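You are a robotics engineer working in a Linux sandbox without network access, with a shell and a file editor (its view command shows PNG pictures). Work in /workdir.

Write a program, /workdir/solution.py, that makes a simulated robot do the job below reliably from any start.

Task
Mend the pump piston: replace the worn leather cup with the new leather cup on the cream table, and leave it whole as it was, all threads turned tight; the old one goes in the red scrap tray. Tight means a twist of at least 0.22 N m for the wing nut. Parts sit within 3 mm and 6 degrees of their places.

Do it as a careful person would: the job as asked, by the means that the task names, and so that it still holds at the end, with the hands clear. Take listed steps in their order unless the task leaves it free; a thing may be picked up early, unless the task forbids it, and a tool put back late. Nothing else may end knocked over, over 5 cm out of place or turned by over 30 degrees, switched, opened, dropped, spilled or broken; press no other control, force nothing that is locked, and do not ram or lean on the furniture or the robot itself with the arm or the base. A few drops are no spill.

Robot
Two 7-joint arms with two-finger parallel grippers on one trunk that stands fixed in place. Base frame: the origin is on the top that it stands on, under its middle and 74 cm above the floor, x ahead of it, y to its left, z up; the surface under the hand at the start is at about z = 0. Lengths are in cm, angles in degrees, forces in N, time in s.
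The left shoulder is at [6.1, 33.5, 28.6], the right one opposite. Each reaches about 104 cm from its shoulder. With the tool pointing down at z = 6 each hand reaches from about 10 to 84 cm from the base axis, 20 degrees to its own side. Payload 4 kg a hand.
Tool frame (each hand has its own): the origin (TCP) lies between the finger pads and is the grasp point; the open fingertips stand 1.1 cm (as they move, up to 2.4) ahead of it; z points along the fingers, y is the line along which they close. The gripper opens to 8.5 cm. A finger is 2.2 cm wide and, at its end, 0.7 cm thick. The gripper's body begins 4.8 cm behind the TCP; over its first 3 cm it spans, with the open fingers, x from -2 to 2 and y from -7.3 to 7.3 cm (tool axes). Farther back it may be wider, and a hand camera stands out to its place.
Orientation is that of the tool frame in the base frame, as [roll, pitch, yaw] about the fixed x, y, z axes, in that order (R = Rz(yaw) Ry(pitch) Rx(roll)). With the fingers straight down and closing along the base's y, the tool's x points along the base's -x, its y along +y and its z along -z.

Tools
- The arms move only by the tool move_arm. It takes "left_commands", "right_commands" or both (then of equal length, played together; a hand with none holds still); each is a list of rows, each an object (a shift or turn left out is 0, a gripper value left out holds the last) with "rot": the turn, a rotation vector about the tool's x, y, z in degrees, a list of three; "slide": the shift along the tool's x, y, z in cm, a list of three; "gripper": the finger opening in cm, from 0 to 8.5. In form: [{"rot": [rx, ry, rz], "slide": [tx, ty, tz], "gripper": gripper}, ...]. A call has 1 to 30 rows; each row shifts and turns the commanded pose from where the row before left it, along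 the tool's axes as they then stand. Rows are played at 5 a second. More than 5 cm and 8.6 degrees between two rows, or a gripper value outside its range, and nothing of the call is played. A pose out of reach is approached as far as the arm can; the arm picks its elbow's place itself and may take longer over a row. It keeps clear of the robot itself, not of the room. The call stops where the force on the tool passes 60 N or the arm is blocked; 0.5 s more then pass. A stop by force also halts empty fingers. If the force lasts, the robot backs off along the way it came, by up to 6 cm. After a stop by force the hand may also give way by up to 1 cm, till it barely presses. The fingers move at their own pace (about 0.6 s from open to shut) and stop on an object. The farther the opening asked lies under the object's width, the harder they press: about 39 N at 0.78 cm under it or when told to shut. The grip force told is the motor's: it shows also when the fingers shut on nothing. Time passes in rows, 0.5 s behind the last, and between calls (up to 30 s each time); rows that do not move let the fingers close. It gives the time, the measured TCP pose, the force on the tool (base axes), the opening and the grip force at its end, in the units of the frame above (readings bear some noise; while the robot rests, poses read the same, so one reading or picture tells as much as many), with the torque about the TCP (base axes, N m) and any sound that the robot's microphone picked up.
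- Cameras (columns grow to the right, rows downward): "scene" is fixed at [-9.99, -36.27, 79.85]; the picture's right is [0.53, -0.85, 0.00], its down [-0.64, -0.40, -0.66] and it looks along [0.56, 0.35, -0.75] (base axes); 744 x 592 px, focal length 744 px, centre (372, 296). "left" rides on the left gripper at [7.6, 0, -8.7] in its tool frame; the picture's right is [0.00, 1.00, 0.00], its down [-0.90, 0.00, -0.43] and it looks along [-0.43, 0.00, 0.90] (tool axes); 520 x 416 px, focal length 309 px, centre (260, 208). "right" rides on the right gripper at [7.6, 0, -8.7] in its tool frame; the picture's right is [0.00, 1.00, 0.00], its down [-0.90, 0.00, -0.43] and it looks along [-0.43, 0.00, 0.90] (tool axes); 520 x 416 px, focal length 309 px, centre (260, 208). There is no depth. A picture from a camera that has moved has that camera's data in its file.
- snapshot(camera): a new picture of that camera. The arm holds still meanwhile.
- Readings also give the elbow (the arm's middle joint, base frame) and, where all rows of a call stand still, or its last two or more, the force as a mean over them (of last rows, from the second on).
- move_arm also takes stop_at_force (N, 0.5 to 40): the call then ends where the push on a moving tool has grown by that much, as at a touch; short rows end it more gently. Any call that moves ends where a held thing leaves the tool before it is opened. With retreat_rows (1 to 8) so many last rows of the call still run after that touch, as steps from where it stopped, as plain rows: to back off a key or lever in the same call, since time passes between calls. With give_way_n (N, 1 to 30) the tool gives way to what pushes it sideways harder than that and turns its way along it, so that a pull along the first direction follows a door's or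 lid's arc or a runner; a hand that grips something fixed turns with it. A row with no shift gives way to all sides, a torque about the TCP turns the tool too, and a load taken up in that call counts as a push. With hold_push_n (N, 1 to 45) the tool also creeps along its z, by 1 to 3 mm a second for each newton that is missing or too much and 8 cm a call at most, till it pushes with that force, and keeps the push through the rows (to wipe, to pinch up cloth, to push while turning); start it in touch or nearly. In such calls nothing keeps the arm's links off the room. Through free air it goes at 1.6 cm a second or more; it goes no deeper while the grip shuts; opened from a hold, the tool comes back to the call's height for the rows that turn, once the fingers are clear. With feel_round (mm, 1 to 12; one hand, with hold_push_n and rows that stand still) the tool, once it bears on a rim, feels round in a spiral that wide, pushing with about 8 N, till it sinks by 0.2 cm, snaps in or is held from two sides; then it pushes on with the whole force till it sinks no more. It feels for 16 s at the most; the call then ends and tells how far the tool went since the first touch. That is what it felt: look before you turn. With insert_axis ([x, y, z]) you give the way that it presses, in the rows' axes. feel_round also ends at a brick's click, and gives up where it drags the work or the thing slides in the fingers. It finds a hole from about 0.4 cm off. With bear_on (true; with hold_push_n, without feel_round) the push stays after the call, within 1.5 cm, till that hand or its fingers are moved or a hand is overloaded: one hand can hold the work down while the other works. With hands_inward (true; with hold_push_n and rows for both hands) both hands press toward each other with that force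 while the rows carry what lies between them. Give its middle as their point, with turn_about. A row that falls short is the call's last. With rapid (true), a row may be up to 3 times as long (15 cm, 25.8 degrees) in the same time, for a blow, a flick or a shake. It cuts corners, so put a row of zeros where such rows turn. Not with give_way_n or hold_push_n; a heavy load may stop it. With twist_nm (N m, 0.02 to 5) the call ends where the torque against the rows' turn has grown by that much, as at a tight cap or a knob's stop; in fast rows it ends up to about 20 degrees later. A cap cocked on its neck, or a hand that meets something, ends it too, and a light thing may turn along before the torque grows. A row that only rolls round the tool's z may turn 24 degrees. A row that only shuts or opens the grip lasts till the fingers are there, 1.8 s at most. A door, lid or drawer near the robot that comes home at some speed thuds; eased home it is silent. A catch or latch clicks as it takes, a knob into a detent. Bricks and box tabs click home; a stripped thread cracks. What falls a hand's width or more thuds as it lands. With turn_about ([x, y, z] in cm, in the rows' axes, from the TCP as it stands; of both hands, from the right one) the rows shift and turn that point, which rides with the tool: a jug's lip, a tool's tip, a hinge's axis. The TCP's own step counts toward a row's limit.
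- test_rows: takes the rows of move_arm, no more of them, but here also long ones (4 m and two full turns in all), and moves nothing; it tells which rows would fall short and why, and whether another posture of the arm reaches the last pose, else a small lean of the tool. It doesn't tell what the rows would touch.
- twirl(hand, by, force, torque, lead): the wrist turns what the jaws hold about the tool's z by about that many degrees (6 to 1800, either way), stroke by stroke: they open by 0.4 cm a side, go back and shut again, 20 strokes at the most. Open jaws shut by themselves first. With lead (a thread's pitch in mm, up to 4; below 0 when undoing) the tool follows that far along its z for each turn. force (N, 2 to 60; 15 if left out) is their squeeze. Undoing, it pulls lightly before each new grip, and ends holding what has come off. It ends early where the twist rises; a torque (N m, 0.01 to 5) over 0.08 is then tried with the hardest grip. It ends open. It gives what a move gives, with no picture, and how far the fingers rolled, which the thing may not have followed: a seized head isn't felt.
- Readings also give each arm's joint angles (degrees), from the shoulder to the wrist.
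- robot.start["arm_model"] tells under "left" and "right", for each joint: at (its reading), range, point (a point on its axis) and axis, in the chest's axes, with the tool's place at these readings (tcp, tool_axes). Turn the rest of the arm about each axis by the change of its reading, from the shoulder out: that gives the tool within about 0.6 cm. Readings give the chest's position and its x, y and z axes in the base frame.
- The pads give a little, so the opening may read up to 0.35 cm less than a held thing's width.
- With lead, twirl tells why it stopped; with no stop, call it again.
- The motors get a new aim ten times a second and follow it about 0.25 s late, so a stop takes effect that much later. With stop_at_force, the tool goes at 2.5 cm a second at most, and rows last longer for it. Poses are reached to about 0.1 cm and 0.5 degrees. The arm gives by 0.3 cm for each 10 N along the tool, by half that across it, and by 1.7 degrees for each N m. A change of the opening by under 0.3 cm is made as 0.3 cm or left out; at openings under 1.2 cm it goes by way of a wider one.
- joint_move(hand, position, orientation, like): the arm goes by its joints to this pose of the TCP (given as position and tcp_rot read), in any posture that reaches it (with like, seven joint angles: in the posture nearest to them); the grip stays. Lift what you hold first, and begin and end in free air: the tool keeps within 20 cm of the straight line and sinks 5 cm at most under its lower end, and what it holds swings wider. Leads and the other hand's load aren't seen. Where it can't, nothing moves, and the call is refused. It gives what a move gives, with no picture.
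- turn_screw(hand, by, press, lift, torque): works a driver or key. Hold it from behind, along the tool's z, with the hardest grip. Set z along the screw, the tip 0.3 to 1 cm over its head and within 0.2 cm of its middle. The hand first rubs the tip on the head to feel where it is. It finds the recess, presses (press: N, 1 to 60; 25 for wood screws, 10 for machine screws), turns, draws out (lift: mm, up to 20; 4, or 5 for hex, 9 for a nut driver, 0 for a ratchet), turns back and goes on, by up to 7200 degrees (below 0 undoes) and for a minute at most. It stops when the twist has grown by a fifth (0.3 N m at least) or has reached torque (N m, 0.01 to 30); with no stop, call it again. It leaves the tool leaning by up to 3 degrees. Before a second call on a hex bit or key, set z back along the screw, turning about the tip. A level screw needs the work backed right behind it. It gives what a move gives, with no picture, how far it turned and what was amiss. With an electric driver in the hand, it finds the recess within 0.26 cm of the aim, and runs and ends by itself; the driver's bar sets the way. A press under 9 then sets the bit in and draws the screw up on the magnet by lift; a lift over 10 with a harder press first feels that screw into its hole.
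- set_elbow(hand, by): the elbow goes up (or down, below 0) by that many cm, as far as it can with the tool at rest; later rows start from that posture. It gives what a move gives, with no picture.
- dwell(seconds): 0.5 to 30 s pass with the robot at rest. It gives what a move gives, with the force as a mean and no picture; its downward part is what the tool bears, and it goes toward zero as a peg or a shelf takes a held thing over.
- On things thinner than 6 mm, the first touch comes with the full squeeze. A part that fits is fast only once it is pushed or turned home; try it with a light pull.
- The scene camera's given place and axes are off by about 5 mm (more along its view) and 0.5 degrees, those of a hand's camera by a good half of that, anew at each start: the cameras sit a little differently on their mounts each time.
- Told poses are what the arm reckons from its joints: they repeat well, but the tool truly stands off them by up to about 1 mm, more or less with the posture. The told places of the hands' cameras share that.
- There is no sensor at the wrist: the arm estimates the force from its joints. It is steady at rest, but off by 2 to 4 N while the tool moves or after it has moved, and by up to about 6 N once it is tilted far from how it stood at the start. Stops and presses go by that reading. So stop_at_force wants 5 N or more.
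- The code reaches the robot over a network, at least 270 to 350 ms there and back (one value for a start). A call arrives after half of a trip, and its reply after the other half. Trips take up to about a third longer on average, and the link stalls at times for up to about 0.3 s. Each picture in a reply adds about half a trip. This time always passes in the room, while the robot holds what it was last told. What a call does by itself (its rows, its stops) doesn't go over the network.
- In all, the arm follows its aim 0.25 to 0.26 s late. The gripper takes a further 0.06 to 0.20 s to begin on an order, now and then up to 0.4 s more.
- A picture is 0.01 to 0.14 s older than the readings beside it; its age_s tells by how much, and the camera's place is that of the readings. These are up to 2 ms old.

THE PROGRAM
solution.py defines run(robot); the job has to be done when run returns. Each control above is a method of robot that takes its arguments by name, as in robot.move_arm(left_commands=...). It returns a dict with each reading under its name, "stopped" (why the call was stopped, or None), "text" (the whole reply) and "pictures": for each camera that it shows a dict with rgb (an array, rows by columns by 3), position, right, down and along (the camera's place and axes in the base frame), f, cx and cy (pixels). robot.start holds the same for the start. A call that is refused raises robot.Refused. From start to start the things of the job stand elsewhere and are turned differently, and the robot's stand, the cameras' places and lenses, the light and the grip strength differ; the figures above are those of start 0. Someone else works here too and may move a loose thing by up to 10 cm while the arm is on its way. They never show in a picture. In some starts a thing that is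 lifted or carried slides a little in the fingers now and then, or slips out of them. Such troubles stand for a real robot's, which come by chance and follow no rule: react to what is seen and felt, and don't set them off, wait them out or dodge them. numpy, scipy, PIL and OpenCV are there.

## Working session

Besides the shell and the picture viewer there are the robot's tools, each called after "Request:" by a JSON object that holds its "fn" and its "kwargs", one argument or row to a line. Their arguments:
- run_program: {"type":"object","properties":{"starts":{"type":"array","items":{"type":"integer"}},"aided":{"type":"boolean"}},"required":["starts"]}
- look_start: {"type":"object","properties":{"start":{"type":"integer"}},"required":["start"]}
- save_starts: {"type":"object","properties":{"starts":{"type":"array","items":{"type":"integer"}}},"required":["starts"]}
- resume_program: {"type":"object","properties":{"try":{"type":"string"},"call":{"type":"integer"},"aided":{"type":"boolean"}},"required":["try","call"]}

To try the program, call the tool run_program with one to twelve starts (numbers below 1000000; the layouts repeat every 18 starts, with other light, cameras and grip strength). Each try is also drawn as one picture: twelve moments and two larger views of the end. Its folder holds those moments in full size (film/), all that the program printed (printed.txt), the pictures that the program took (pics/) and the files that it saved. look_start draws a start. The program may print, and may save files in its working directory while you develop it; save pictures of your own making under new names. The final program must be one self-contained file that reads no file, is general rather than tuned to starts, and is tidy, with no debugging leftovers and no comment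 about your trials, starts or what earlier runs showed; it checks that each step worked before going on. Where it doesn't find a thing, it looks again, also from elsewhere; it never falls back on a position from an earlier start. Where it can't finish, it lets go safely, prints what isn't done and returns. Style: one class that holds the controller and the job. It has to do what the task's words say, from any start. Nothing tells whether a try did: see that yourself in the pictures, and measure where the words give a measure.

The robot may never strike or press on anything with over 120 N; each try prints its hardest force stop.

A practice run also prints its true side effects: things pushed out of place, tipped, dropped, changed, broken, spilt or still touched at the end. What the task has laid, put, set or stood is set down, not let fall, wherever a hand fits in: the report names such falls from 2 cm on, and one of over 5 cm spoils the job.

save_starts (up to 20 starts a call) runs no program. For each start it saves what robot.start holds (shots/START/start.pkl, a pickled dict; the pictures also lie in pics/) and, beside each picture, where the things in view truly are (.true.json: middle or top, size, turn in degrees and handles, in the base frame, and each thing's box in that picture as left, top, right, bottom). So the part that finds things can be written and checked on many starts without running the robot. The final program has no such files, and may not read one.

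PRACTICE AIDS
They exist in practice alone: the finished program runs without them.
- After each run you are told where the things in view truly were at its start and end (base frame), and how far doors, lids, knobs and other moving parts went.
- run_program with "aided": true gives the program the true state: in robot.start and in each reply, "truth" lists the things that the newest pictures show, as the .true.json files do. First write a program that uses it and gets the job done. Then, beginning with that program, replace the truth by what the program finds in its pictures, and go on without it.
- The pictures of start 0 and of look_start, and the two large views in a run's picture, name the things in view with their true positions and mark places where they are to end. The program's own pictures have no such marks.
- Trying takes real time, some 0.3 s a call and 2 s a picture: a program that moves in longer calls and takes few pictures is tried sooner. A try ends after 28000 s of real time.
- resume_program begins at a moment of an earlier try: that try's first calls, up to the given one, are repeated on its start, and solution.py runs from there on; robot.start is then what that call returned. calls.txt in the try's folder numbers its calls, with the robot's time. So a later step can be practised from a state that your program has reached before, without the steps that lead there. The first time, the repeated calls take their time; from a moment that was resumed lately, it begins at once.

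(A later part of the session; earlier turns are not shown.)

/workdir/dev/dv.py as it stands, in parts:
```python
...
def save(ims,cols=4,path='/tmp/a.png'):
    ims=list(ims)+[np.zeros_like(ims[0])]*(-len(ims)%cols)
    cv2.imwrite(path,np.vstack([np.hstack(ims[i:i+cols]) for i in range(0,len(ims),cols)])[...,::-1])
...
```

Request:
{"fn": "run_program", "kwargs": {
  "starts": [5001,5002,5003,5004,5005,5006,5007,5008,5009,5010,5011,5012]
}}

```text
start 5001: the program ran to its end; ended at 817 s after 376 calls; force stops 0; side effects: none; picture: runs/039_start5001/film.png
truly, at the start (base frame, cm): leather cup middle [45.0, -1.5, 5.0], turned 0.0 degrees; piston spacer middle [45.0, -1.5, 5.7], turned 0.0 degrees; leather cup middle [31.1, -5.0, 0.8], turned 59.0 degrees; brass follower middle [45.0, -1.5, 8.4], turned 0.0 degrees; wing nut middle [45.0, -1.5, 10.6], turned 0.0 degrees; worn leather cup middle [45.0, -1.5, 7.6], turned 0.0 degrees; pump scrap top [72.0, 3.5, 0.4], turned 0.0 degrees; leaflet middle [56.0, 28.8, 13.3], turned 1.0 degrees
truly, at the end (base frame, cm): leather cup middle [45.0, -1.5, 5.0], turned -1.0 degrees; piston spacer middle [45.0, -1.5, 5.7], turned -1.0 degrees; leather cup middle [45.0, -1.5, 7.6], turned 55.0 degrees; brass follower middle [45.0, -1.4, 8.4], turned 25.0 degrees; wing nut middle [45.0, -1.5, 10.6], turned 136.0 degrees; worn leather cup middle [72.3, 3.3, 1.2], turned 12.0 degrees; pump scrap top [72.0, 3.5, 0.4], turned 0.0 degrees; red scrap tray middle [72.0, 3.5, 1.2], turned 0.0 degrees; leaflet middle [56.0, 28.8, 13.3], turned 1.0 degrees
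Setback: the follower is not between the fingers.
Setback: the follower is not between the fingers.
The piston is mended and the worn cup lies in the tray.

start 5002: the program ran to its end; ended at 730 s after 310 calls; force stops 0; side effects: none; picture: runs/039_start5002/film.png
truly, at the start (base frame, cm): leather cup middle [40.0, -1.5, 5.0], turned 0.0 degrees; piston spacer middle [40.0, -1.5, 5.7], turned 0.0 degrees; leather cup middle [24.2, -4.5, 0.8], turned 126.0 degrees; brass follower middle [40.0, -1.5, 8.4], turned 0.0 degrees; wing nut middle [40.0, -1.5, 10.6], turned 0.0 degrees; worn leather cup middle [40.0, -1.5, 7.6], turned 0.0 degrees; pump scrap top [67.0, 3.5, 0.4], turned 0.0 degrees; leaflet middle [35.0, 32.3, 13.3], turned -9.0 degrees
truly, at the end (base frame, cm): leather cup middle [40.0, -1.5, 5.0], turned -1.0 degrees; piston spacer middle [40.0, -1.5, 5.7], turned -1.0 degrees; leather cup middle [40.0, -1.5, 7.6], turned 117.0 degrees; brass follower middle [40.0, -1.5, 8.4], turned -2.0 degrees; wing nut middle [40.0, -1.5, 10.6], turned 166.0 degrees; worn leather cup middle [66.7, 3.3, 1.2], turned 14.0 degrees; pump scrap top [67.0, 3.5, 0.4], turned 0.0 degrees; red scrap tray middle [67.0, 3.5, 1.2], turned 0.0 degrees
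The piston is mended and the worn cup lies in the tray.

start 5003: the program ran to its end; ended at 983 s after 517 calls; force stops 0; side effects: none; picture: runs/039_start5003/film.png
truly, at the start (base frame, cm): leather cup middle [30.8, -25.8, 5.0], turned -45.0 degrees; piston spacer middle [30.8, -25.8, 5.7], turned -45.0 degrees; leather cup middle [16.4, -14.8, 0.8], turned -32.0 degrees; brass follower middle [30.8, -25.8, 8.4], turned -45.0 degrees; wing nut middle [30.8, -25.8, 10.6], turned -45.0 degrees; worn leather cup middle [30.8, -25.8, 7.6], turned -45.0 degrees; pump scrap top [53.4, -41.4, 0.4], turned -45.0 degrees; leaflet middle [52.6, -0.2, 13.3], turned -57.0 degrees; red scrap tray middle [53.4, -41.4, 1.2], turned -45.0 degrees
truly, at the end (base frame, cm): leather cup middle [30.8, -25.8, 5.0], turned -44.0 degrees; piston spacer middle [30.8, -25.8, 5.7], turned -44.0 degrees; leather cup middle [30.8, -25.8, 7.6], turned -106.0 degrees; brass follower middle [30.8, -25.8, 8.4], turned -42.0 degrees; wing nut middle [30.8, -25.8, 10.6], turned -37.0 degrees; worn leather cup middle [53.4, -41.2, 1.2], turned -44.0 degrees; pump scrap top [53.4, -41.4, 0.4], turned -45.0 degrees; red scrap tray middle [53.4, -41.4, 1.2], turned -45.0 degrees
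The piston is mended and the worn cup lies in the tray.

start 5004: the program ran to its end; ended at 728 s after 312 calls; force stops 0; side effects: none; picture: runs/039_start5004/film.png
truly, at the start (base frame, cm): leather cup middle [35.0, -6.5, 5.0], turned 0.0 degrees; piston spacer middle [35.0, -6.5, 5.7], turned 0.0 degrees; leather cup middle [12.2, -1.9, 0.8], turned -97.0 degrees; brass follower middle [35.0, -6.5, 8.4], turned 0.0 degrees; wing nut middle [35.0, -6.5, 10.6], turned 0.0 degrees; worn leather cup middle [35.0, -6.5, 7.6], turned 0.0 degrees; pump scrap top [62.0, -1.5, 0.4], turned 0.0 degrees; leaflet middle [46.0, 28.8, 13.3], turned -10.0 degrees; red scrap tray middle [62.0, -1.5, 1.2], turned 0.0 degrees
truly, at the end (base frame, cm): leather cup middle [35.0, -6.5, 5.0], turned 0.0 degrees; piston spacer middle [35.0, -6.5, 5.7], turned 0.0 degrees; leather cup middle [35.0, -6.5, 7.6], turned -85.0 degrees; brass follower middle [35.0, -6.5, 8.4], turned -5.0 degrees; wing nut middle [35.0, -6.5, 10.6], turned 146.0 degrees; worn leather cup middle [62.5, -1.2, 1.2], turned 14.0 degrees; pump scrap top [62.0, -1.5, 0.4], turned 0.0 degrees; red scrap tray middle [62.0, -1.5, 1.2], turned 0.0 degrees; leaflet middle [46.0, 28.8, 13.3], turned -10.0 degrees
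Setback: the follower is not between the fingers.
The piston is mended and the worn cup lies in the tray.

start 5005: the program ran to its end; ended at 964 s after 452 calls; force stops 0; side effects: none; picture: runs/039_start5005/film.png
truly, at the start (base frame, cm): leather cup middle [45.0, -1.5, 5.0], turned 0.0 degrees; piston spacer middle [45.0, -1.5, 5.7], turned 0.0 degrees; leather cup middle [38.5, 9.1, 0.8], turned -85.0 degrees; brass follower middle [45.0, -1.5, 8.4], turned 0.0 degrees; wing nut middle [45.0, -1.5, 10.6], turned 0.0 degrees; worn leather cup middle [45.0, -1.5, 7.6], turned 0.0 degrees; pump scrap top [72.0, 3.5, 0.4], turned 0.0 degrees; leaflet middle [36.6, 32.4, 13.3], turned -12.0 degrees
truly, at the end (base frame, cm): leather cup middle [45.1, -1.5, 5.0], turned -4.0 degrees; piston spacer middle [45.1, -1.5, 5.7], turned -4.0 degrees; leather cup middle [45.0, -1.5, 7.6], turned -122.0 degrees; brass follower middle [45.0, -1.5, 8.4], turned 54.0 degrees; wing nut middle [45.0, -1.5, 10.6], turned -36.0 degrees; worn leather cup middle [72.3, 3.5, 1.2], turned 10.0 degrees; pump scrap top [72.0, 3.5, 0.4], turned 0.0 degrees; red scrap tray middle [72.0, 3.5, 1.2], turned 0.0 degrees
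Setback: the follower is not between the fingers.
Setback: the follower has moved.
Setback: the wing nut is not between the fingers.
The piston is mended and the worn cup lies in the tray.

start 5006: the program ran to its end; ended at 745 s after 319 calls; force stops 0; side effects: none; picture: runs/039_start5006/film.png
truly, at the start (base frame, cm): leather cup middle [40.0, -6.5, 5.0], turned 0.0 degrees; piston spacer middle [40.0, -6.5, 5.7], turned 0.0 degrees; leather cup middle [47.1, 1.5, 0.8], turned 131.0 degrees; brass follower middle [40.0, -6.5, 8.4], turned 0.0 degrees; wing nut middle [40.0, -6.5, 10.6], turned 0.0 degrees; worn leather cup middle [40.0, -6.5, 7.6], turned 0.0 degrees; pump scrap top [67.0, -1.5, 0.4], turned 0.0 degrees; leaflet middle [51.5, 21.4, 13.3], turned -10.0 degrees; red scrap tray middle [67.0, -1.5, 1.2], turned 0.0 degrees
truly, at the end (base frame, cm): leather cup middle [40.0, -6.5, 5.0], turned 0.0 degrees; piston spacer middle [40.0, -6.5, 5.7], turned -1.0 degrees; leather cup middle [40.0, -6.5, 7.6], turned 83.0 degrees; brass follower middle [40.0, -6.5, 8.4], turned 8.0 degrees; wing nut middle [40.0, -6.5, 10.6], turned -43.0 degrees; worn leather cup middle [67.0, -1.2, 1.2], turned 29.0 degrees; pump scrap top [67.0, -1.5, 0.4], turned 0.0 degrees; red scrap tray middle [67.0, -1.5, 1.2], turned 0.0 degrees; leaflet middle [51.5, 21.4, 13.3], turned -10.0 degrees
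Setback: the wing nut is not between the fingers.
The piston is mended and the worn cup lies in the tray.

start 5007: the program ran to its end; ended at 763 s after 361 calls; force stops 0; side effects: none; picture: runs/039_start5007/film.png
truly, at the start (base frame, cm): leather cup middle [45.0, -1.5, 5.0], turned 0.0 degrees; piston spacer middle [45.0, -1.5, 5.7], turned 0.0 degrees; leather cup middle [34.4, 6.4, 0.8], turned -170.0 degrees; brass follower middle [45.0, -1.5, 8.4], turned 0.0 degrees; wing nut middle [45.0, -1.5, 10.6], turned 0.0 degrees; worn leather cup middle [45.0, -1.5, 7.6], turned 0.0 degrees; pump scrap top [72.0, 3.5, 0.4], turned 0.0 degrees; leaflet middle [50.2, 28.5, 13.3], turned 3.0 degrees
truly, at the end (base frame, cm): leather cup middle [45.0, -1.5, 5.0], turned -1.0 degrees; piston spacer middle [45.0, -1.5, 5.7], turned -1.0 degrees; leather cup middle [45.0, -1.5, 7.6], turned -126.0 degrees; brass follower middle [45.0, -1.5, 8.4], turned -2.0 degrees; wing nut middle [45.0, -1.5, 10.6], turned 98.0 degrees; worn leather cup middle [71.7, 3.5, 1.2], turned 13.0 degrees; pump scrap top [72.0, 3.5, 0.4], turned 0.0 degrees; red scrap tray middle [72.0, 3.5, 1.2], turned 0.0 degrees; leaflet middle [50.2, 28.5, 13.3], turned 3.0 degrees
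Setback: the follower is not between the fingers.
The piston is mended and the worn cup lies in the tray.

start 5008: the program ran to its end; ended at 795 s after 353 calls; force stops 0; side effects: none; picture: runs/039_start5008/film.png
truly, at the start (base frame, cm): leather cup middle [45.0, -6.5, 5.0], turned 0.0 degrees; piston spacer middle [45.0, -6.5, 5.7], turned 0.0 degrees; leather cup middle [32.7, -14.6, 0.8], turned -31.0 degrees; brass follower middle [45.0, -6.5, 8.4], turned 0.0 degrees; wing nut middle [45.0, -6.5, 10.6], turned 0.0 degrees; worn leather cup middle [45.0, -6.5, 7.6], turned 0.0 degrees; pump scrap top [72.0, -1.5, 0.4], turned 0.0 degrees; leaflet middle [40.0, 21.9, 13.3], turned -18.0 degrees
truly, at the end (base frame, cm): leather cup middle [45.0, -6.5, 5.0], turned 0.0 degrees; piston spacer middle [45.0, -6.5, 5.7], turned 0.0 degrees; leather cup middle [45.0, -6.6, 7.6], turned -27.0 degrees; brass follower middle [45.0, -6.5, 8.4], turned 4.0 degrees; wing nut middle [45.0, -6.5, 10.6], turned 139.0 degrees; worn leather cup middle [71.9, -1.7, 1.2], turned 30.0 degrees; pump scrap top [72.0, -1.5, 0.4], turned 0.0 degrees; red scrap tray middle [72.0, -1.5, 1.2], turned 0.0 degrees; leaflet middle [40.0, 21.9, 13.3], turned -18.0 degrees
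The piston is mended and the worn cup lies in the tray.

start 5009: the program ran to its end; ended at 710 s after 320 calls; force stops 0; side effects: none; picture: runs/039_start5009/film.png
truly, at the start (base frame, cm): leather cup middle [28.5, 5.0, 5.0], turned -90.0 degrees; piston spacer middle [28.5, 5.0, 5.7], turned -90.0 degrees; leather cup middle [36.0, 17.5, 0.8], turned -65.0 degrees; brass follower middle [28.5, 5.0, 8.4], turned -90.0 degrees; wing nut middle [28.5, 5.0, 10.6], turned -90.0 degrees; worn leather cup middle [28.5, 5.0, 7.6], turned -90.0 degrees; pump scrap top [33.5, -22.0, 0.4], turned -90.0 degrees; red scrap tray middle [33.5, -22.0, 1.2], turned -90.0 degrees; leaflet middle [58.8, 15.1, 13.3], turned -78.0 degrees
truly, at the end (base frame, cm): leather cup middle [28.5, 5.0, 5.0], turned -90.0 degrees; piston spacer middle [28.5, 5.0, 5.7], turned -90.0 degrees; leather cup middle [28.5, 5.0, 7.6], turned -67.0 degrees; brass follower middle [28.5, 5.0, 8.4], turned -90.0 degrees; wing nut middle [28.5, 5.0, 10.6], turned 1.0 degrees; worn leather cup middle [33.9, -22.3, 1.2], turned -120.0 degrees; pump scrap top [33.5, -22.0, 0.4], turned -90.0 degrees; red scrap tray middle [33.5, -22.0, 1.2], turned -90.0 degrees
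The piston is mended and the worn cup lies in the tray.

start 5010: the program ran to its end; ended at 857 s after 379 calls; force stops 0; side effects: none; picture: runs/039_start5010/film.png
truly, at the start (base frame, cm): leather cup middle [40.0, -6.5, 5.0], turned 0.0 degrees; piston spacer middle [40.0, -6.5, 5.7], turned 0.0 degrees; leather cup middle [38.8, 4.5, 0.8], turned 57.0 degrees; brass follower middle [40.0, -6.5, 8.4], turned 0.0 degrees; wing nut middle [40.0, -6.5, 10.6], turned 0.0 degrees; worn leather cup middle [40.0, -6.5, 7.6], turned 0.0 degrees; pump scrap top [67.0, -1.5, 0.4], turned 0.0 degrees; leaflet middle [41.4, 24.7, 13.3], turned 4.0 degrees
truly, at the end (base frame, cm): leather cup middle [40.0, -6.5, 5.0], turned 0.0 degrees; piston spacer middle [40.0, -6.5, 5.7], turned 0.0 degrees; leather cup middle [40.0, -6.5, 7.6], turned 10.0 degrees; brass follower middle [40.0, -6.5, 8.4], turned -6.0 degrees; wing nut middle [40.0, -6.5, 10.6], turned 120.0 degrees; worn leather cup middle [67.0, -1.8, 1.2], turned 29.0 degrees; pump scrap top [67.0, -1.5, 0.4], turned 0.0 degrees; red scrap tray middle [67.0, -1.5, 1.2], turned 0.0 degrees; leaflet middle [41.4, 24.7, 13.3], turned 4.0 degrees
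The piston is mended and the worn cup lies in the tray.

start 5011: the program ran to its end; ended at 715 s after 314 calls; force stops 0; side effects: none; picture: runs/039_start5011/film.png
truly, at the start (base frame, cm): leather cup middle [40.0, -6.5, 5.0], turned 0.0 degrees; piston spacer middle [40.0, -6.5, 5.7], turned 0.0 degrees; leather cup middle [37.7, 6.5, 0.8], turned 162.0 degrees; brass follower middle [40.0, -6.5, 8.4], turned 0.0 degrees; wing nut middle [40.0, -6.5, 10.6], turned 0.0 degrees; worn leather cup middle [40.0, -6.5, 7.6], turned 0.0 degrees; pump scrap top [67.0, -1.5, 0.4], turned 0.0 degrees; leaflet middle [40.4, 25.4, 13.3], turned -8.0 degrees
truly, at the end (base frame, cm): leather cup middle [40.0, -6.5, 5.0], turned -2.0 degrees; piston spacer middle [40.0, -6.5, 5.7], turned -2.0 degrees; leather cup middle [40.0, -6.5, 7.6], turned -175.0 degrees; brass follower middle [40.0, -6.6, 8.4], turned -8.0 degrees; wing nut middle [40.0, -6.5, 10.6], turned -12.0 degrees; worn leather cup middle [66.9, -1.2, 1.2], turned 26.0 degrees; pump scrap top [67.0, -1.5, 0.4], turned 0.0 degrees; red scrap tray middle [67.0, -1.5, 1.2], turned 0.0 degrees; leaflet middle [40.4, 25.4, 13.3], turned -8.0 degrees
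The piston is mended and the worn cup lies in the tray.

start 5012: the program ran to its end; ended at 758 s after 344 calls; force stops 0; side effects: none; picture: runs/039_start5012/film.png
truly, at the start (base frame, cm): leather cup middle [45.0, -1.5, 5.0], turned 0.0 degrees; piston spacer middle [45.0, -1.5, 5.7], turned 0.0 degrees; leather cup middle [45.0, -13.8, 0.8], turned 161.0 degrees; brass follower middle [45.0, -1.5, 8.4], turned 0.0 degrees; wing nut middle [45.0, -1.5, 10.6], turned 0.0 degrees; worn leather cup middle [45.0, -1.5, 7.6], turned 0.0 degrees; pump scrap top [72.0, 3.5, 0.4], turned 0.0 degrees; leaflet middle [44.0, 28.4, 13.3], turned -2.0 degrees
truly, at the end (base frame, cm): leather cup middle [45.0, -1.5, 5.0], turned 0.0 degrees; piston spacer middle [45.0, -1.5, 5.7], turned 0.0 degrees; leather cup middle [45.0, -1.5, 7.6], turned 175.0 degrees; brass follower middle [45.0, -1.5, 8.4], turned -7.0 degrees; wing nut middle [45.0, -1.5, 10.6], turned -37.0 degrees; worn leather cup middle [72.1, 3.4, 1.2], turned 12.0 degrees; pump scrap top [72.0, 3.5, 0.4], turned 0.0 degrees; red scrap tray middle [72.0, 3.5, 1.2], turned 0.0 degrees; leaflet middle [44.0, 28.4, 13.3], turned -2.0 degrees
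Setback: the new cup is not between the fingers.
The piston is mended and the worn cup lies in the tray.
```

View /workdir/runs/039_start5003/film.png

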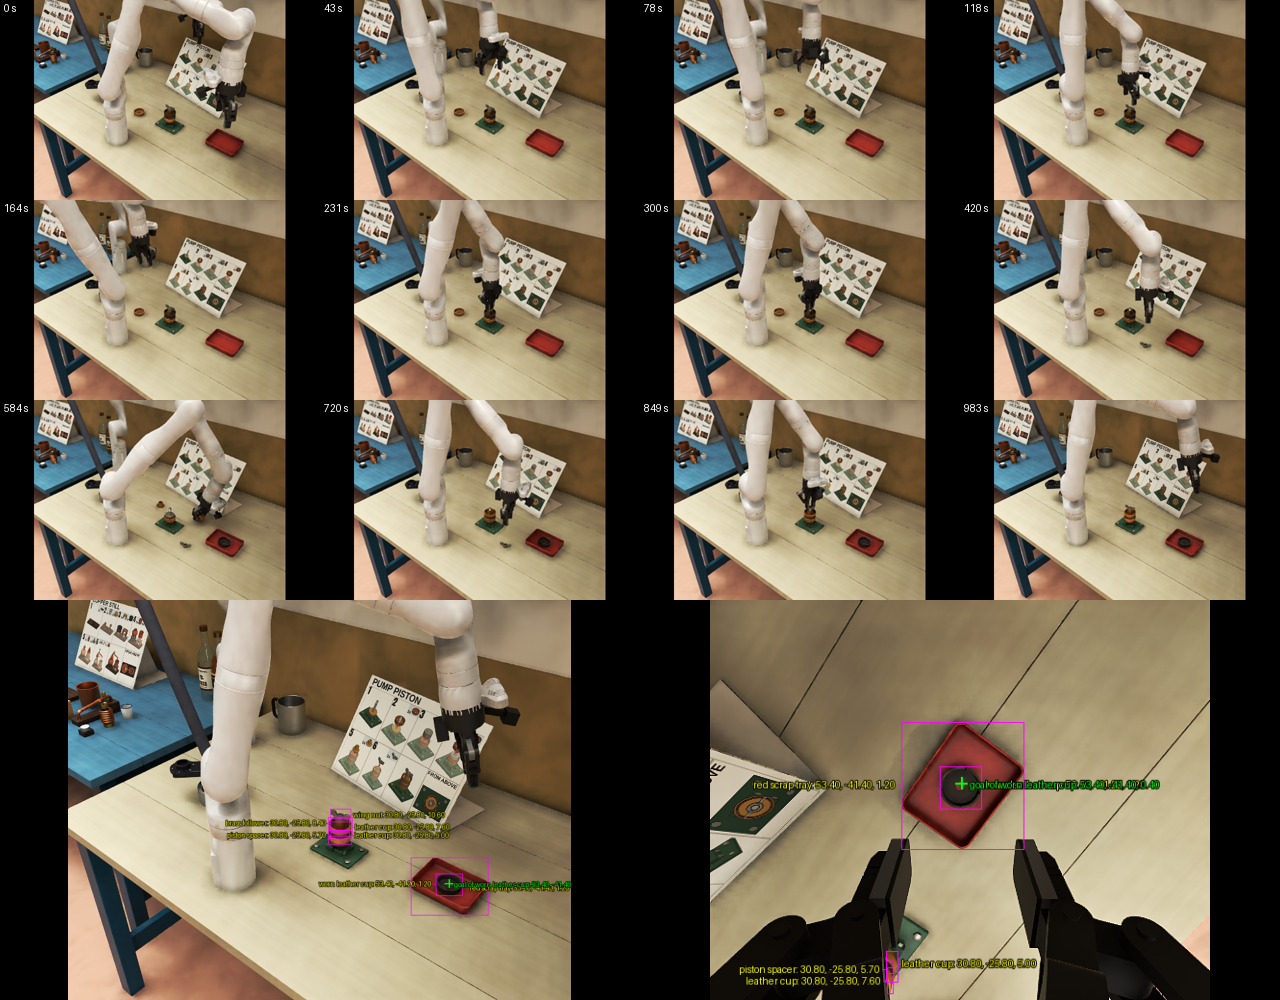

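```bash
cd /workdir && cmp solution.py dev/final_039.py && echo same && awk '{print $4}' runs/039_start5003/calls.txt | sort | uniq -c && awk '{print $4}' runs/039_start5003/calls.txt | uniq -c | awk '$2=="test_rows" && $1>3' && python - <<'E'
import glob
from PIL import Image, ImageDraw
W=Image.new('RGB',(4*390,3*312))
for i,d in enumerate(sorted(glob.glob('runs/039_start*'))):
    p=sorted(glob.glob(d+'/pics/*right.png'))
    n=len(p); im=Image.open(p[-3]).convert('RGB').resize((390,312))
    ImageDraw.Draw(im).text((4,4),d[-4:],fill=(255,0,0)); W.paste(im,(i%4*390,i//4*312))
W.save('/tmp/ends039.png')
E
```

```text
same
    449 move_arm
     52 snapshot
     16 test_rows
```

View /tmp/ends039.png

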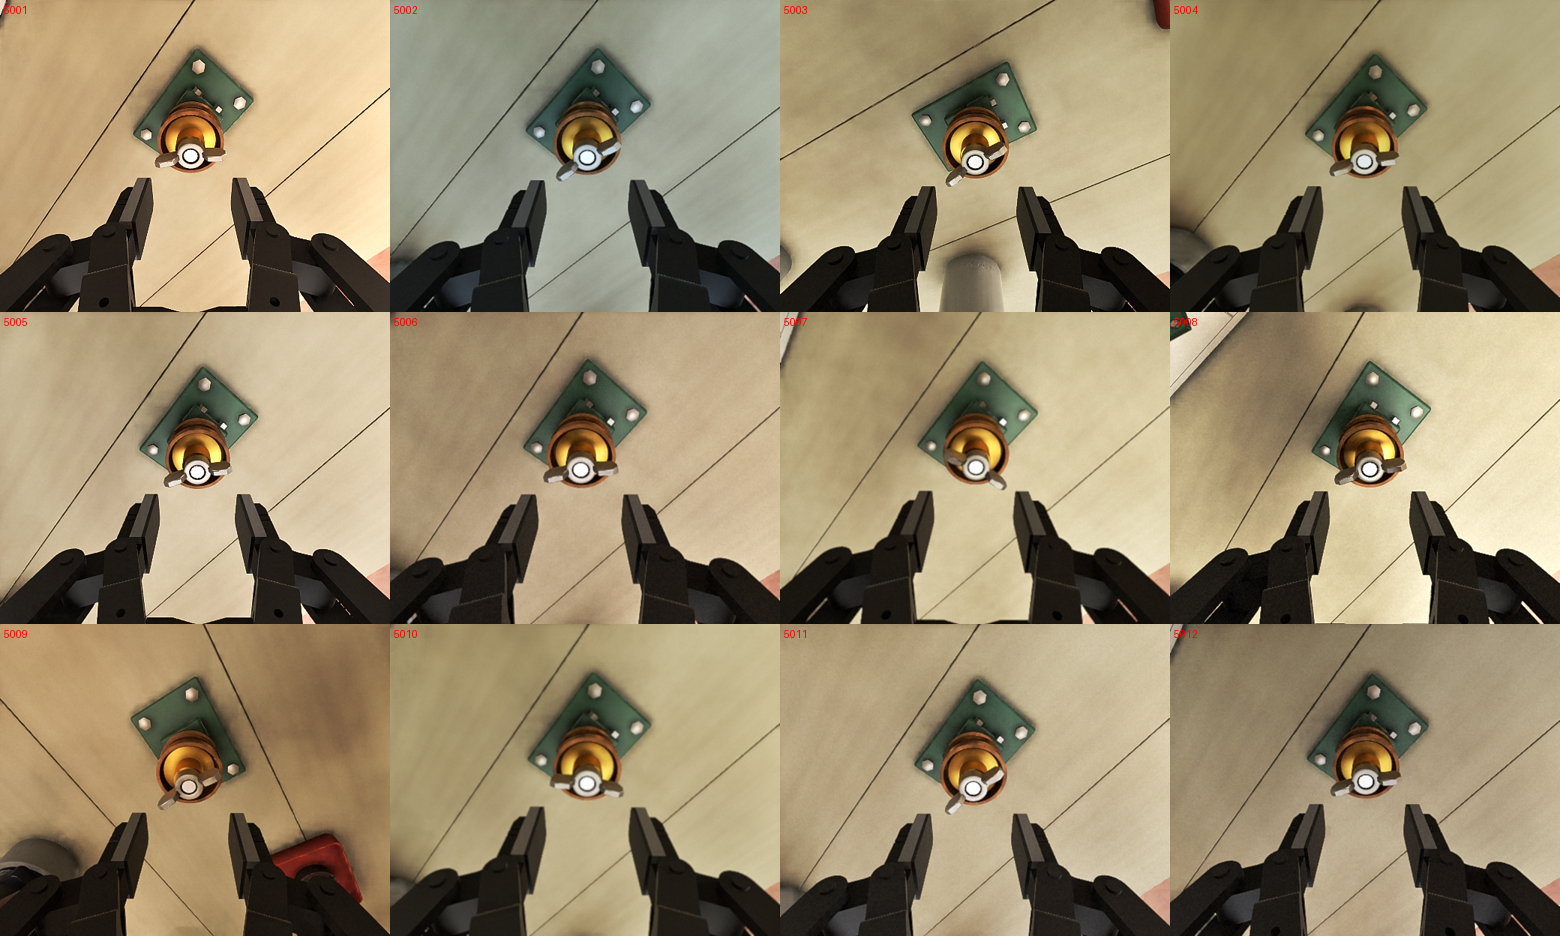

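Request:
{"fn": "run_program", "kwargs": {
  "starts": [5013,5014,5015,5016,5017,5018,7007,7012,7013,7014,7015,7019]
}}

```text
start 5013: the program ran to its end; ended at 755 s after 321 calls; force stops 0; side effects: none; picture: runs/040_start5013/film.png
truly, at the start (base frame, cm): leather cup middle [40.0, -6.5, 5.0], turned 0.0 degrees; piston spacer middle [40.0, -6.5, 5.7], turned 0.0 degrees; leather cup middle [32.7, 2.0, 0.8], turned 82.0 degrees; brass follower middle [40.0, -6.5, 8.4], turned 0.0 degrees; wing nut middle [40.0, -6.5, 10.6], turned 0.0 degrees; worn leather cup middle [40.0, -6.5, 7.6], turned 0.0 degrees; pump scrap top [67.0, -1.5, 0.4], turned 0.0 degrees; leaflet middle [46.2, 26.4, 13.3], turned 9.0 degrees; red scrap tray middle [67.0, -1.5, 1.2], turned 0.0 degrees
truly, at the end (base frame, cm): leather cup middle [40.0, -6.5, 5.0], turned 0.0 degrees; piston spacer middle [40.0, -6.5, 5.7], turned 0.0 degrees; leather cup middle [40.0, -6.5, 7.6], turned 29.0 degrees; brass follower middle [40.0, -6.5, 8.4], turned -7.0 degrees; wing nut middle [40.0, -6.5, 10.6], turned 134.0 degrees; worn leather cup middle [66.9, -1.6, 1.2], turned 30.0 degrees; pump scrap top [67.0, -1.5, 0.4], turned 0.0 degrees; red scrap tray middle [67.0, -1.5, 1.2], turned 0.0 degrees; leaflet middle [46.2, 26.4, 13.3], turned 9.0 degrees
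The piston is mended and the worn cup lies in the tray.

start 5014: the program ran to its end; ended at 763 s after 335 calls; force stops 0; side effects: none; picture: runs/040_start5014/film.png
truly, at the start (base frame, cm): leather cup middle [28.5, 5.0, 5.0], turned -90.0 degrees; piston spacer middle [28.5, 5.0, 5.7], turned -90.0 degrees; leather cup middle [24.9, 23.0, 0.8], turned -142.0 degrees; brass follower middle [28.5, 5.0, 8.4], turned -90.0 degrees; wing nut middle [28.5, 5.0, 10.6], turned -90.0 degrees; worn leather cup middle [28.5, 5.0, 7.6], turned -90.0 degrees; pump scrap top [33.5, -22.0, 0.4], turned -90.0 degrees; red scrap tray middle [33.5, -22.0, 1.2], turned -90.0 degrees; leaflet middle [58.8, 12.8, 13.3], turned -99.0 degrees
truly, at the end (base frame, cm): leather cup middle [28.5, 5.0, 5.0], turned -90.0 degrees; piston spacer middle [28.5, 5.0, 5.7], turned -90.0 degrees; leather cup middle [28.5, 5.0, 7.6], turned -159.0 degrees; brass follower middle [28.5, 4.9, 8.4], turned -90.0 degrees; wing nut middle [28.5, 5.0, 10.6], turned -17.0 degrees; worn leather cup middle [33.5, -22.4, 1.2], turned -120.0 degrees; pump scrap top [33.5, -22.0, 0.4], turned -90.0 degrees; red scrap tray middle [33.5, -22.0, 1.2], turned -90.0 degrees
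The piston is mended and the worn cup lies in the tray.

start 5015: the program ran to its end; ended at 790 s after 349 calls; force stops 0; side effects: none; picture: runs/040_start5015/film.png
truly, at the start (base frame, cm): leather cup middle [30.8, -18.7, 5.0], turned -45.0 degrees; piston spacer middle [30.8, -18.7, 5.7], turned -45.0 degrees; leather cup middle [40.1, -12.5, 0.8], turned 165.0 degrees; brass follower middle [30.8, -18.7, 8.4], turned -45.0 degrees; wing nut middle [30.8, -18.7, 10.6], turned -45.0 degrees; worn leather cup middle [30.8, -18.7, 7.6], turned -45.0 degrees; pump scrap top [53.4, -34.3, 0.4], turned -45.0 degrees; leaflet middle [51.9, 11.0, 13.3], turned -55.0 degrees; red scrap tray middle [53.4, -34.3, 1.2], turned -45.0 degrees
truly, at the end (base frame, cm): leather cup middle [30.8, -18.7, 5.0], turned -45.0 degrees; piston spacer middle [30.8, -18.7, 5.7], turned -45.0 degrees; leather cup middle [30.8, -18.8, 7.6], turned 166.0 degrees; brass follower middle [30.8, -18.8, 8.4], turned -44.0 degrees; wing nut middle [30.8, -18.7, 10.6], turned -58.0 degrees; worn leather cup middle [53.5, -33.8, 1.2], turned -59.0 degrees; pump scrap top [53.4, -34.3, 0.4], turned -45.0 degrees; red scrap tray middle [53.4, -34.3, 1.2], turned -45.0 degrees
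The piston is mended and the worn cup lies in the tray.

start 5016: the program ran to its end; ended at 820 s after 388 calls; force stops 0; side effects: none; picture: runs/040_start5016/film.png
truly, at the start (base frame, cm): leather cup middle [27.2, -22.3, 5.0], turned -45.0 degrees; piston spacer middle [27.2, -22.3, 5.7], turned -45.0 degrees; leather cup middle [12.8, 4.9, 0.8], turned -99.0 degrees; brass follower middle [27.2, -22.3, 8.4], turned -45.0 degrees; wing nut middle [27.2, -22.3, 10.6], turned -45.0 degrees; worn leather cup middle [27.2, -22.3, 7.6], turned -45.0 degrees; pump scrap top [49.9, -37.8, 0.4], turned -45.0 degrees; leaflet middle [51.6, -9.5, 13.3], turned -36.0 degrees; red scrap tray middle [49.9, -37.8, 1.2], turned -45.0 degrees
truly, at the end (base frame, cm): leather cup middle [27.3, -22.3, 5.0], turned -46.0 degrees; piston spacer middle [27.3, -22.3, 5.7], turned -46.0 degrees; leather cup middle [27.2, -22.3, 7.6], turned -133.0 degrees; brass follower middle [27.2, -22.2, 8.4], turned -48.0 degrees; wing nut middle [27.2, -22.3, 10.6], turned -78.0 degrees; worn leather cup middle [49.7, -37.6, 1.2], turned -62.0 degrees; pump scrap top [49.9, -37.8, 0.4], turned -45.0 degrees; red scrap tray middle [49.9, -37.8, 1.2], turned -45.0 degrees; leaflet middle [51.6, -9.5, 13.3], turned -36.0 degrees
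The piston is mended and the worn cup lies in the tray.

start 5017: the program ran to its end; ended at 767 s after 345 calls; force stops 0; side effects: none; picture: runs/040_start5017/film.png
truly, at the start (base frame, cm): leather cup middle [28.5, 5.0, 5.0], turned -90.0 degrees; piston spacer middle [28.5, 5.0, 5.7], turned -90.0 degrees; leather cup middle [32.2, 18.9, 0.8], turned -154.0 degrees; brass follower middle [28.5, 5.0, 8.4], turned -90.0 degrees; wing nut middle [28.5, 5.0, 10.6], turned -90.0 degrees; worn leather cup middle [28.5, 5.0, 7.6], turned -90.0 degrees; pump scrap top [33.5, -22.0, 0.4], turned -90.0 degrees; leaflet middle [56.2, 14.3, 13.3], turned -75.0 degrees; red scrap tray middle [33.5, -22.0, 1.2], turned -90.0 degrees
truly, at the end (base frame, cm): leather cup middle [28.5, 5.0, 5.0], turned -90.0 degrees; piston spacer middle [28.5, 5.0, 5.7], turned -90.0 degrees; leather cup middle [28.5, 5.0, 7.6], turned -154.0 degrees; brass follower middle [28.5, 5.0, 8.4], turned -91.0 degrees; wing nut middle [28.5, 5.0, 10.6], turned -21.0 degrees; worn leather cup middle [33.8, -22.2, 1.2], turned -120.0 degrees; pump scrap top [33.5, -22.0, 0.4], turned -90.0 degrees; red scrap tray middle [33.5, -22.0, 1.2], turned -90.0 degrees
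Setback: the follower is not between the fingers.
The piston is mended and the worn cup lies in the tray.

start 5018: the program ran to its end; ended at 728 s after 334 calls; force stops 0; side effects: none; picture: runs/040_start5018/film.png
truly, at the start (base frame, cm): leather cup middle [45.0, -1.5, 5.0], turned 0.0 degrees; piston spacer middle [45.0, -1.5, 5.7], turned 0.0 degrees; leather cup middle [34.0, -2.1, 0.8], turned 7.0 degrees; brass follower middle [45.0, -1.5, 8.4], turned 0.0 degrees; wing nut middle [45.0, -1.5, 10.6], turned 0.0 degrees; worn leather cup middle [45.0, -1.5, 7.6], turned 0.0 degrees; pump scrap top [72.0, 3.5, 0.4], turned 0.0 degrees; leaflet middle [38.8, 33.6, 13.3], turned -13.0 degrees
truly, at the end (base frame, cm): leather cup middle [45.0, -1.5, 5.0], turned 0.0 degrees; piston spacer middle [45.0, -1.5, 5.7], turned 0.0 degrees; leather cup middle [45.0, -1.5, 7.6], turned 23.0 degrees; brass follower middle [45.0, -1.5, 8.4], turned -7.0 degrees; wing nut middle [45.0, -1.5, 10.6], turned -70.0 degrees; worn leather cup middle [72.4, 3.4, 1.2], turned 11.0 degrees; pump scrap top [72.0, 3.5, 0.4], turned 0.0 degrees; red scrap tray middle [72.0, 3.5, 1.2], turned 0.0 degrees
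The piston is mended and the worn cup lies in the tray.

start 7007: the program ran to its end; ended at 774 s after 345 calls; force stops 0; side effects: none; picture: runs/040_start7007/film.png
truly, at the start (base frame, cm): leather cup middle [28.5, 5.0, 5.0], turned -90.0 degrees; piston spacer middle [28.5, 5.0, 5.7], turned -90.0 degrees; leather cup middle [36.0, 17.5, 0.8], turned -65.0 degrees; brass follower middle [28.5, 5.0, 8.4], turned -90.0 degrees; wing nut middle [28.5, 5.0, 10.6], turned -90.0 degrees; worn leather cup middle [28.5, 5.0, 7.6], turned -90.0 degrees; pump scrap top [33.5, -22.0, 0.4], turned -90.0 degrees; leaflet middle [58.8, 15.1, 13.3], turned -78.0 degrees; red scrap tray middle [33.5, -22.0, 1.2], turned -90.0 degrees
truly, at the end (base frame, cm): leather cup middle [28.5, 5.0, 5.0], turned -89.0 degrees; piston spacer middle [28.5, 5.0, 5.7], turned -89.0 degrees; leather cup middle [28.5, 5.0, 7.6], turned -66.0 degrees; brass follower middle [28.5, 4.9, 8.4], turned -90.0 degrees; wing nut middle [28.5, 5.0, 10.6], turned -22.0 degrees; worn leather cup middle [33.7, -22.3, 1.2], turned -135.0 degrees; pump scrap top [33.5, -22.0, 0.4], turned -90.0 degrees; red scrap tray middle [33.5, -22.0, 1.2], turned -90.0 degrees
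The piston is mended and the worn cup lies in the tray.

start 7012: the program ran to its end; ended at 758 s after 326 calls; force stops 0; side effects: none; picture: runs/040_start7012/film.png
truly, at the start (base frame, cm): leather cup middle [28.5, 5.0, 5.0], turned -90.0 degrees; piston spacer middle [28.5, 5.0, 5.7], turned -90.0 degrees; leather cup middle [24.9, 23.0, 0.8], turned -142.0 degrees; brass follower middle [28.5, 5.0, 8.4], turned -90.0 degrees; wing nut middle [28.5, 5.0, 10.6], turned -90.0 degrees; worn leather cup middle [28.5, 5.0, 7.6], turned -90.0 degrees; pump scrap top [33.5, -22.0, 0.4], turned -90.0 degrees; leaflet middle [58.8, 12.8, 13.3], turned -99.0 degrees; red scrap tray middle [33.5, -22.0, 1.2], turned -90.0 degrees
truly, at the end (base frame, cm): leather cup middle [28.5, 5.0, 5.0], turned -89.0 degrees; piston spacer middle [28.5, 5.0, 5.7], turned -89.0 degrees; leather cup middle [28.5, 5.0, 7.6], turned -159.0 degrees; brass follower middle [28.5, 5.0, 8.4], turned -90.0 degrees; wing nut middle [28.5, 5.0, 10.6], turned -21.0 degrees; worn leather cup middle [33.7, -22.3, 1.2], turned -133.0 degrees; pump scrap top [33.5, -22.0, 0.4], turned -90.0 degrees; red scrap tray middle [33.5, -22.0, 1.2], turned -90.0 degrees
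The piston is mended and the worn cup lies in the tray.

start 7013: the program ran to its end; ended at 1035 s after 489 calls; force stops 0; side effects: none; picture: runs/040_start7013/film.png
truly, at the start (base frame, cm): leather cup middle [30.8, -18.7, 5.0], turned -45.0 degrees; piston spacer middle [30.8, -18.7, 5.7], turned -45.0 degrees; leather cup middle [40.1, -12.5, 0.8], turned 165.0 degrees; brass follower middle [30.8, -18.7, 8.4], turned -45.0 degrees; wing nut middle [30.8, -18.7, 10.6], turned -45.0 degrees; worn leather cup middle [30.8, -18.7, 7.6], turned -45.0 degrees; pump scrap top [53.4, -34.3, 0.4], turned -45.0 degrees; leaflet middle [51.9, 10.9, 13.3], turned -55.0 degrees; red scrap tray middle [53.4, -34.3, 1.2], turned -45.0 degrees
truly, at the end (base frame, cm): leather cup middle [30.8, -18.7, 5.0], turned -45.0 degrees; piston spacer middle [30.8, -18.7, 5.7], turned -45.0 degrees; leather cup middle [30.7, -18.8, 7.6], turned 165.0 degrees; brass follower middle [30.7, -18.7, 8.4], turned -14.0 degrees; wing nut middle [30.8, -18.7, 10.6], turned 118.0 degrees; worn leather cup middle [53.3, -34.0, 1.2], turned -59.0 degrees; pump scrap top [53.4, -34.3, 0.4], turned -45.0 degrees; red scrap tray middle [53.4, -34.3, 1.2], turned -45.0 degrees
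Setback: the follower is not between the fingers.
Setback: the wing nut has not caught the thread.
The piston is mended and the worn cup lies in the tray.

start 7014: the program ran to its end; ended at 826 s after 385 calls; force stops 0; side effects: none; picture: runs/040_start7014/film.png
truly, at the start (base frame, cm): leather cup middle [27.2, -22.3, 5.0], turned -45.0 degrees; piston spacer middle [27.2, -22.3, 5.7], turned -45.0 degrees; leather cup middle [12.8, 4.9, 0.8], turned -99.0 degrees; brass follower middle [27.2, -22.3, 8.4], turned -45.0 degrees; wing nut middle [27.2, -22.3, 10.6], turned -45.0 degrees; worn leather cup middle [27.2, -22.3, 7.6], turned -45.0 degrees; pump scrap top [49.9, -37.8, 0.4], turned -45.0 degrees; leaflet middle [51.6, -9.5, 13.3], turned -36.0 degrees; red scrap tray middle [49.9, -37.8, 1.2], turned -45.0 degrees
truly, at the end (base frame, cm): leather cup middle [27.2, -22.3, 5.0], turned -45.0 degrees; piston spacer middle [27.2, -22.3, 5.7], turned -45.0 degrees; leather cup middle [27.2, -22.2, 7.6], turned -133.0 degrees; brass follower middle [27.2, -22.3, 8.4], turned -33.0 degrees; wing nut middle [27.2, -22.3, 10.6], turned -60.0 degrees; worn leather cup middle [49.7, -37.4, 1.2], turned -60.0 degrees; pump scrap top [49.9, -37.8, 0.4], turned -45.0 degrees; red scrap tray middle [49.9, -37.8, 1.2], turned -45.0 degrees; leaflet middle [51.6, -9.5, 13.3], turned -36.0 degrees
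The piston is mended and the worn cup lies in the tray.

start 7015: the program ran to its end; ended at 730 s after 321 calls; force stops 0; side effects: none; picture: runs/040_start7015/film.png
truly, at the start (base frame, cm): leather cup middle [28.5, 5.0, 5.0], turned -90.0 degrees; piston spacer middle [28.5, 5.0, 5.7], turned -90.0 degrees; leather cup middle [32.2, 18.9, 0.8], turned -154.0 degrees; brass follower middle [28.5, 5.0, 8.4], turned -90.0 degrees; wing nut middle [28.5, 5.0, 10.6], turned -90.0 degrees; worn leather cup middle [28.5, 5.0, 7.6], turned -90.0 degrees; leaflet middle [56.2, 14.2, 13.3], turned -75.0 degrees; red scrap tray middle [33.5, -22.0, 1.2], turned -90.0 degrees; pump barrel middle [65.8, -45.1, 10.8], turned -140.0 degrees
truly, at the end (base frame, cm): leather cup middle [28.5, 5.0, 5.0], turned -90.0 degrees; piston spacer middle [28.5, 5.0, 5.7], turned -90.0 degrees; leather cup middle [28.5, 5.0, 7.6], turned -154.0 degrees; brass follower middle [28.5, 5.0, 8.4], turned -106.0 degrees; wing nut middle [28.5, 5.0, 10.6], turned -22.0 degrees; worn leather cup middle [33.6, -22.3, 1.2], turned -120.0 degrees; pump scrap top [33.5, -22.0, 0.4], turned -90.0 degrees; red scrap tray middle [33.5, -22.0, 1.2], turned -90.0 degrees
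The piston is mended and the worn cup lies in the tray.

start 7019: the program ran to its end; ended at 967 s after 504 calls; force stops 0; side effects: none; picture: runs/040_start7019/film.png
truly, at the start (base frame, cm): leather cup middle [30.8, -25.8, 5.0], turned -45.0 degrees; piston spacer middle [30.8, -25.8, 5.7], turned -45.0 degrees; leather cup middle [16.4, -14.8, 0.8], turned -32.0 degrees; brass follower middle [30.8, -25.8, 8.4], turned -45.0 degrees; wing nut middle [30.8, -25.8, 10.6], turned -45.0 degrees; worn leather cup middle [30.8, -25.8, 7.6], turned -45.0 degrees; pump scrap top [53.4, -41.4, 0.4], turned -45.0 degrees; leaflet middle [52.6, -0.2, 13.3], turned -57.0 degrees; red scrap tray middle [53.4, -41.4, 1.2], turned -45.0 degrees
truly, at the end (base frame, cm): leather cup middle [30.8, -25.8, 5.0], turned -45.0 degrees; piston spacer middle [30.8, -25.8, 5.7], turned -45.0 degrees; leather cup middle [30.8, -25.8, 7.6], turned -45.0 degrees; brass follower middle [30.7, -25.8, 8.4], turned -42.0 degrees; wing nut middle [30.8, -25.8, 10.6], turned -75.0 degrees; worn leather cup middle [53.6, -40.8, 1.2], turned -45.0 degrees; pump scrap top [53.4, -41.4, 0.4], turned -45.0 degrees; red scrap tray middle [53.4, -41.4, 1.2], turned -45.0 degrees
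The piston is mended and the worn cup lies in the tray.
```

```bash
cd /workdir && cmp solution.py dev/final_039.py && cmp solution.py runs/040_start7019/solution.py && echo "solution.py is the tested file" && grep -H Setback runs/039_start*/printed.txt runs/040_start*/printed.txt | sed -e 's#runs/0.._start##' -e 's#/printed.txt:Setback##' && python - <<'E'
import glob
from PIL import Image, ImageDraw
W=Image.new('RGB',(6*260,4*208))
for i,d in enumerate(sorted(glob.glob('runs/040_start*'))):
    p=sorted(glob.glob(d+'/pics/*right.png'))
    for k,f in enumerate((p[-3],p[-1])):
        im=Image.open(f).convert('RGB').resize((260,208))
        ImageDraw.Draw(im).text((4,4),d[-4:],fill=(255,0,0)); W.paste(im,((i%3*2+k)*260,i//3*208))
W.save('/tmp/ends040.png')
E
```

```text
solution.py is the tested file
5001: the follower is not between the fingers.
5001: the follower is not between the fingers.
5004: the follower is not between the fingers.
5005: the follower is not between the fingers.
5005: the follower has moved.
5005: the wing nut is not between the fingers.
5006: the wing nut is not between the fingers.
5007: the follower is not between the fingers.
5012: the new cup is not between the fingers.
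5017: the follower is not between the fingers.
7013: the follower is not between the fingers.
7013: the wing nut has not caught the thread.
```

View /tmp/ends040.png

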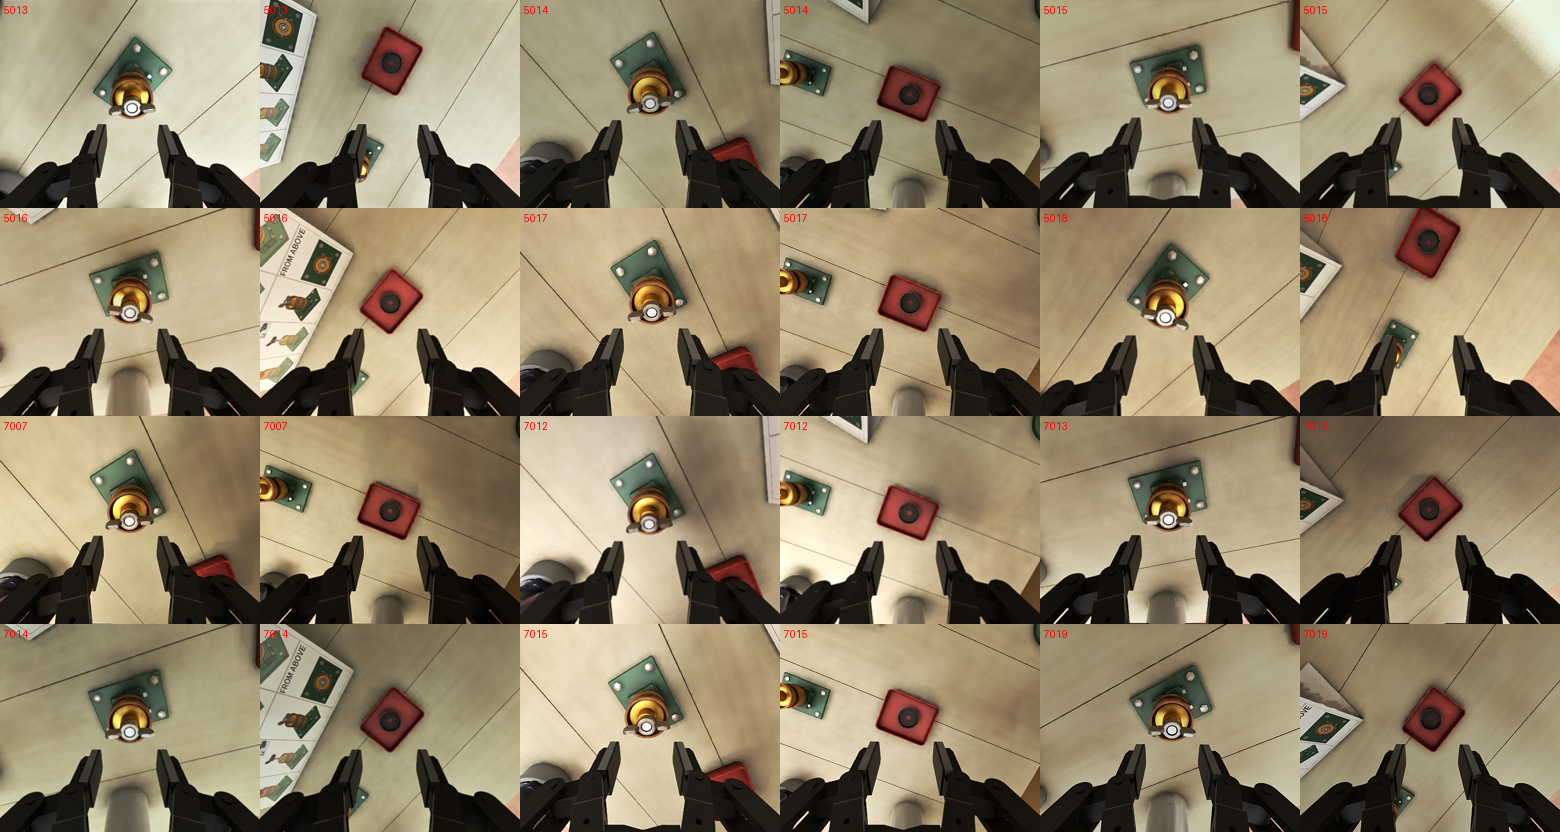

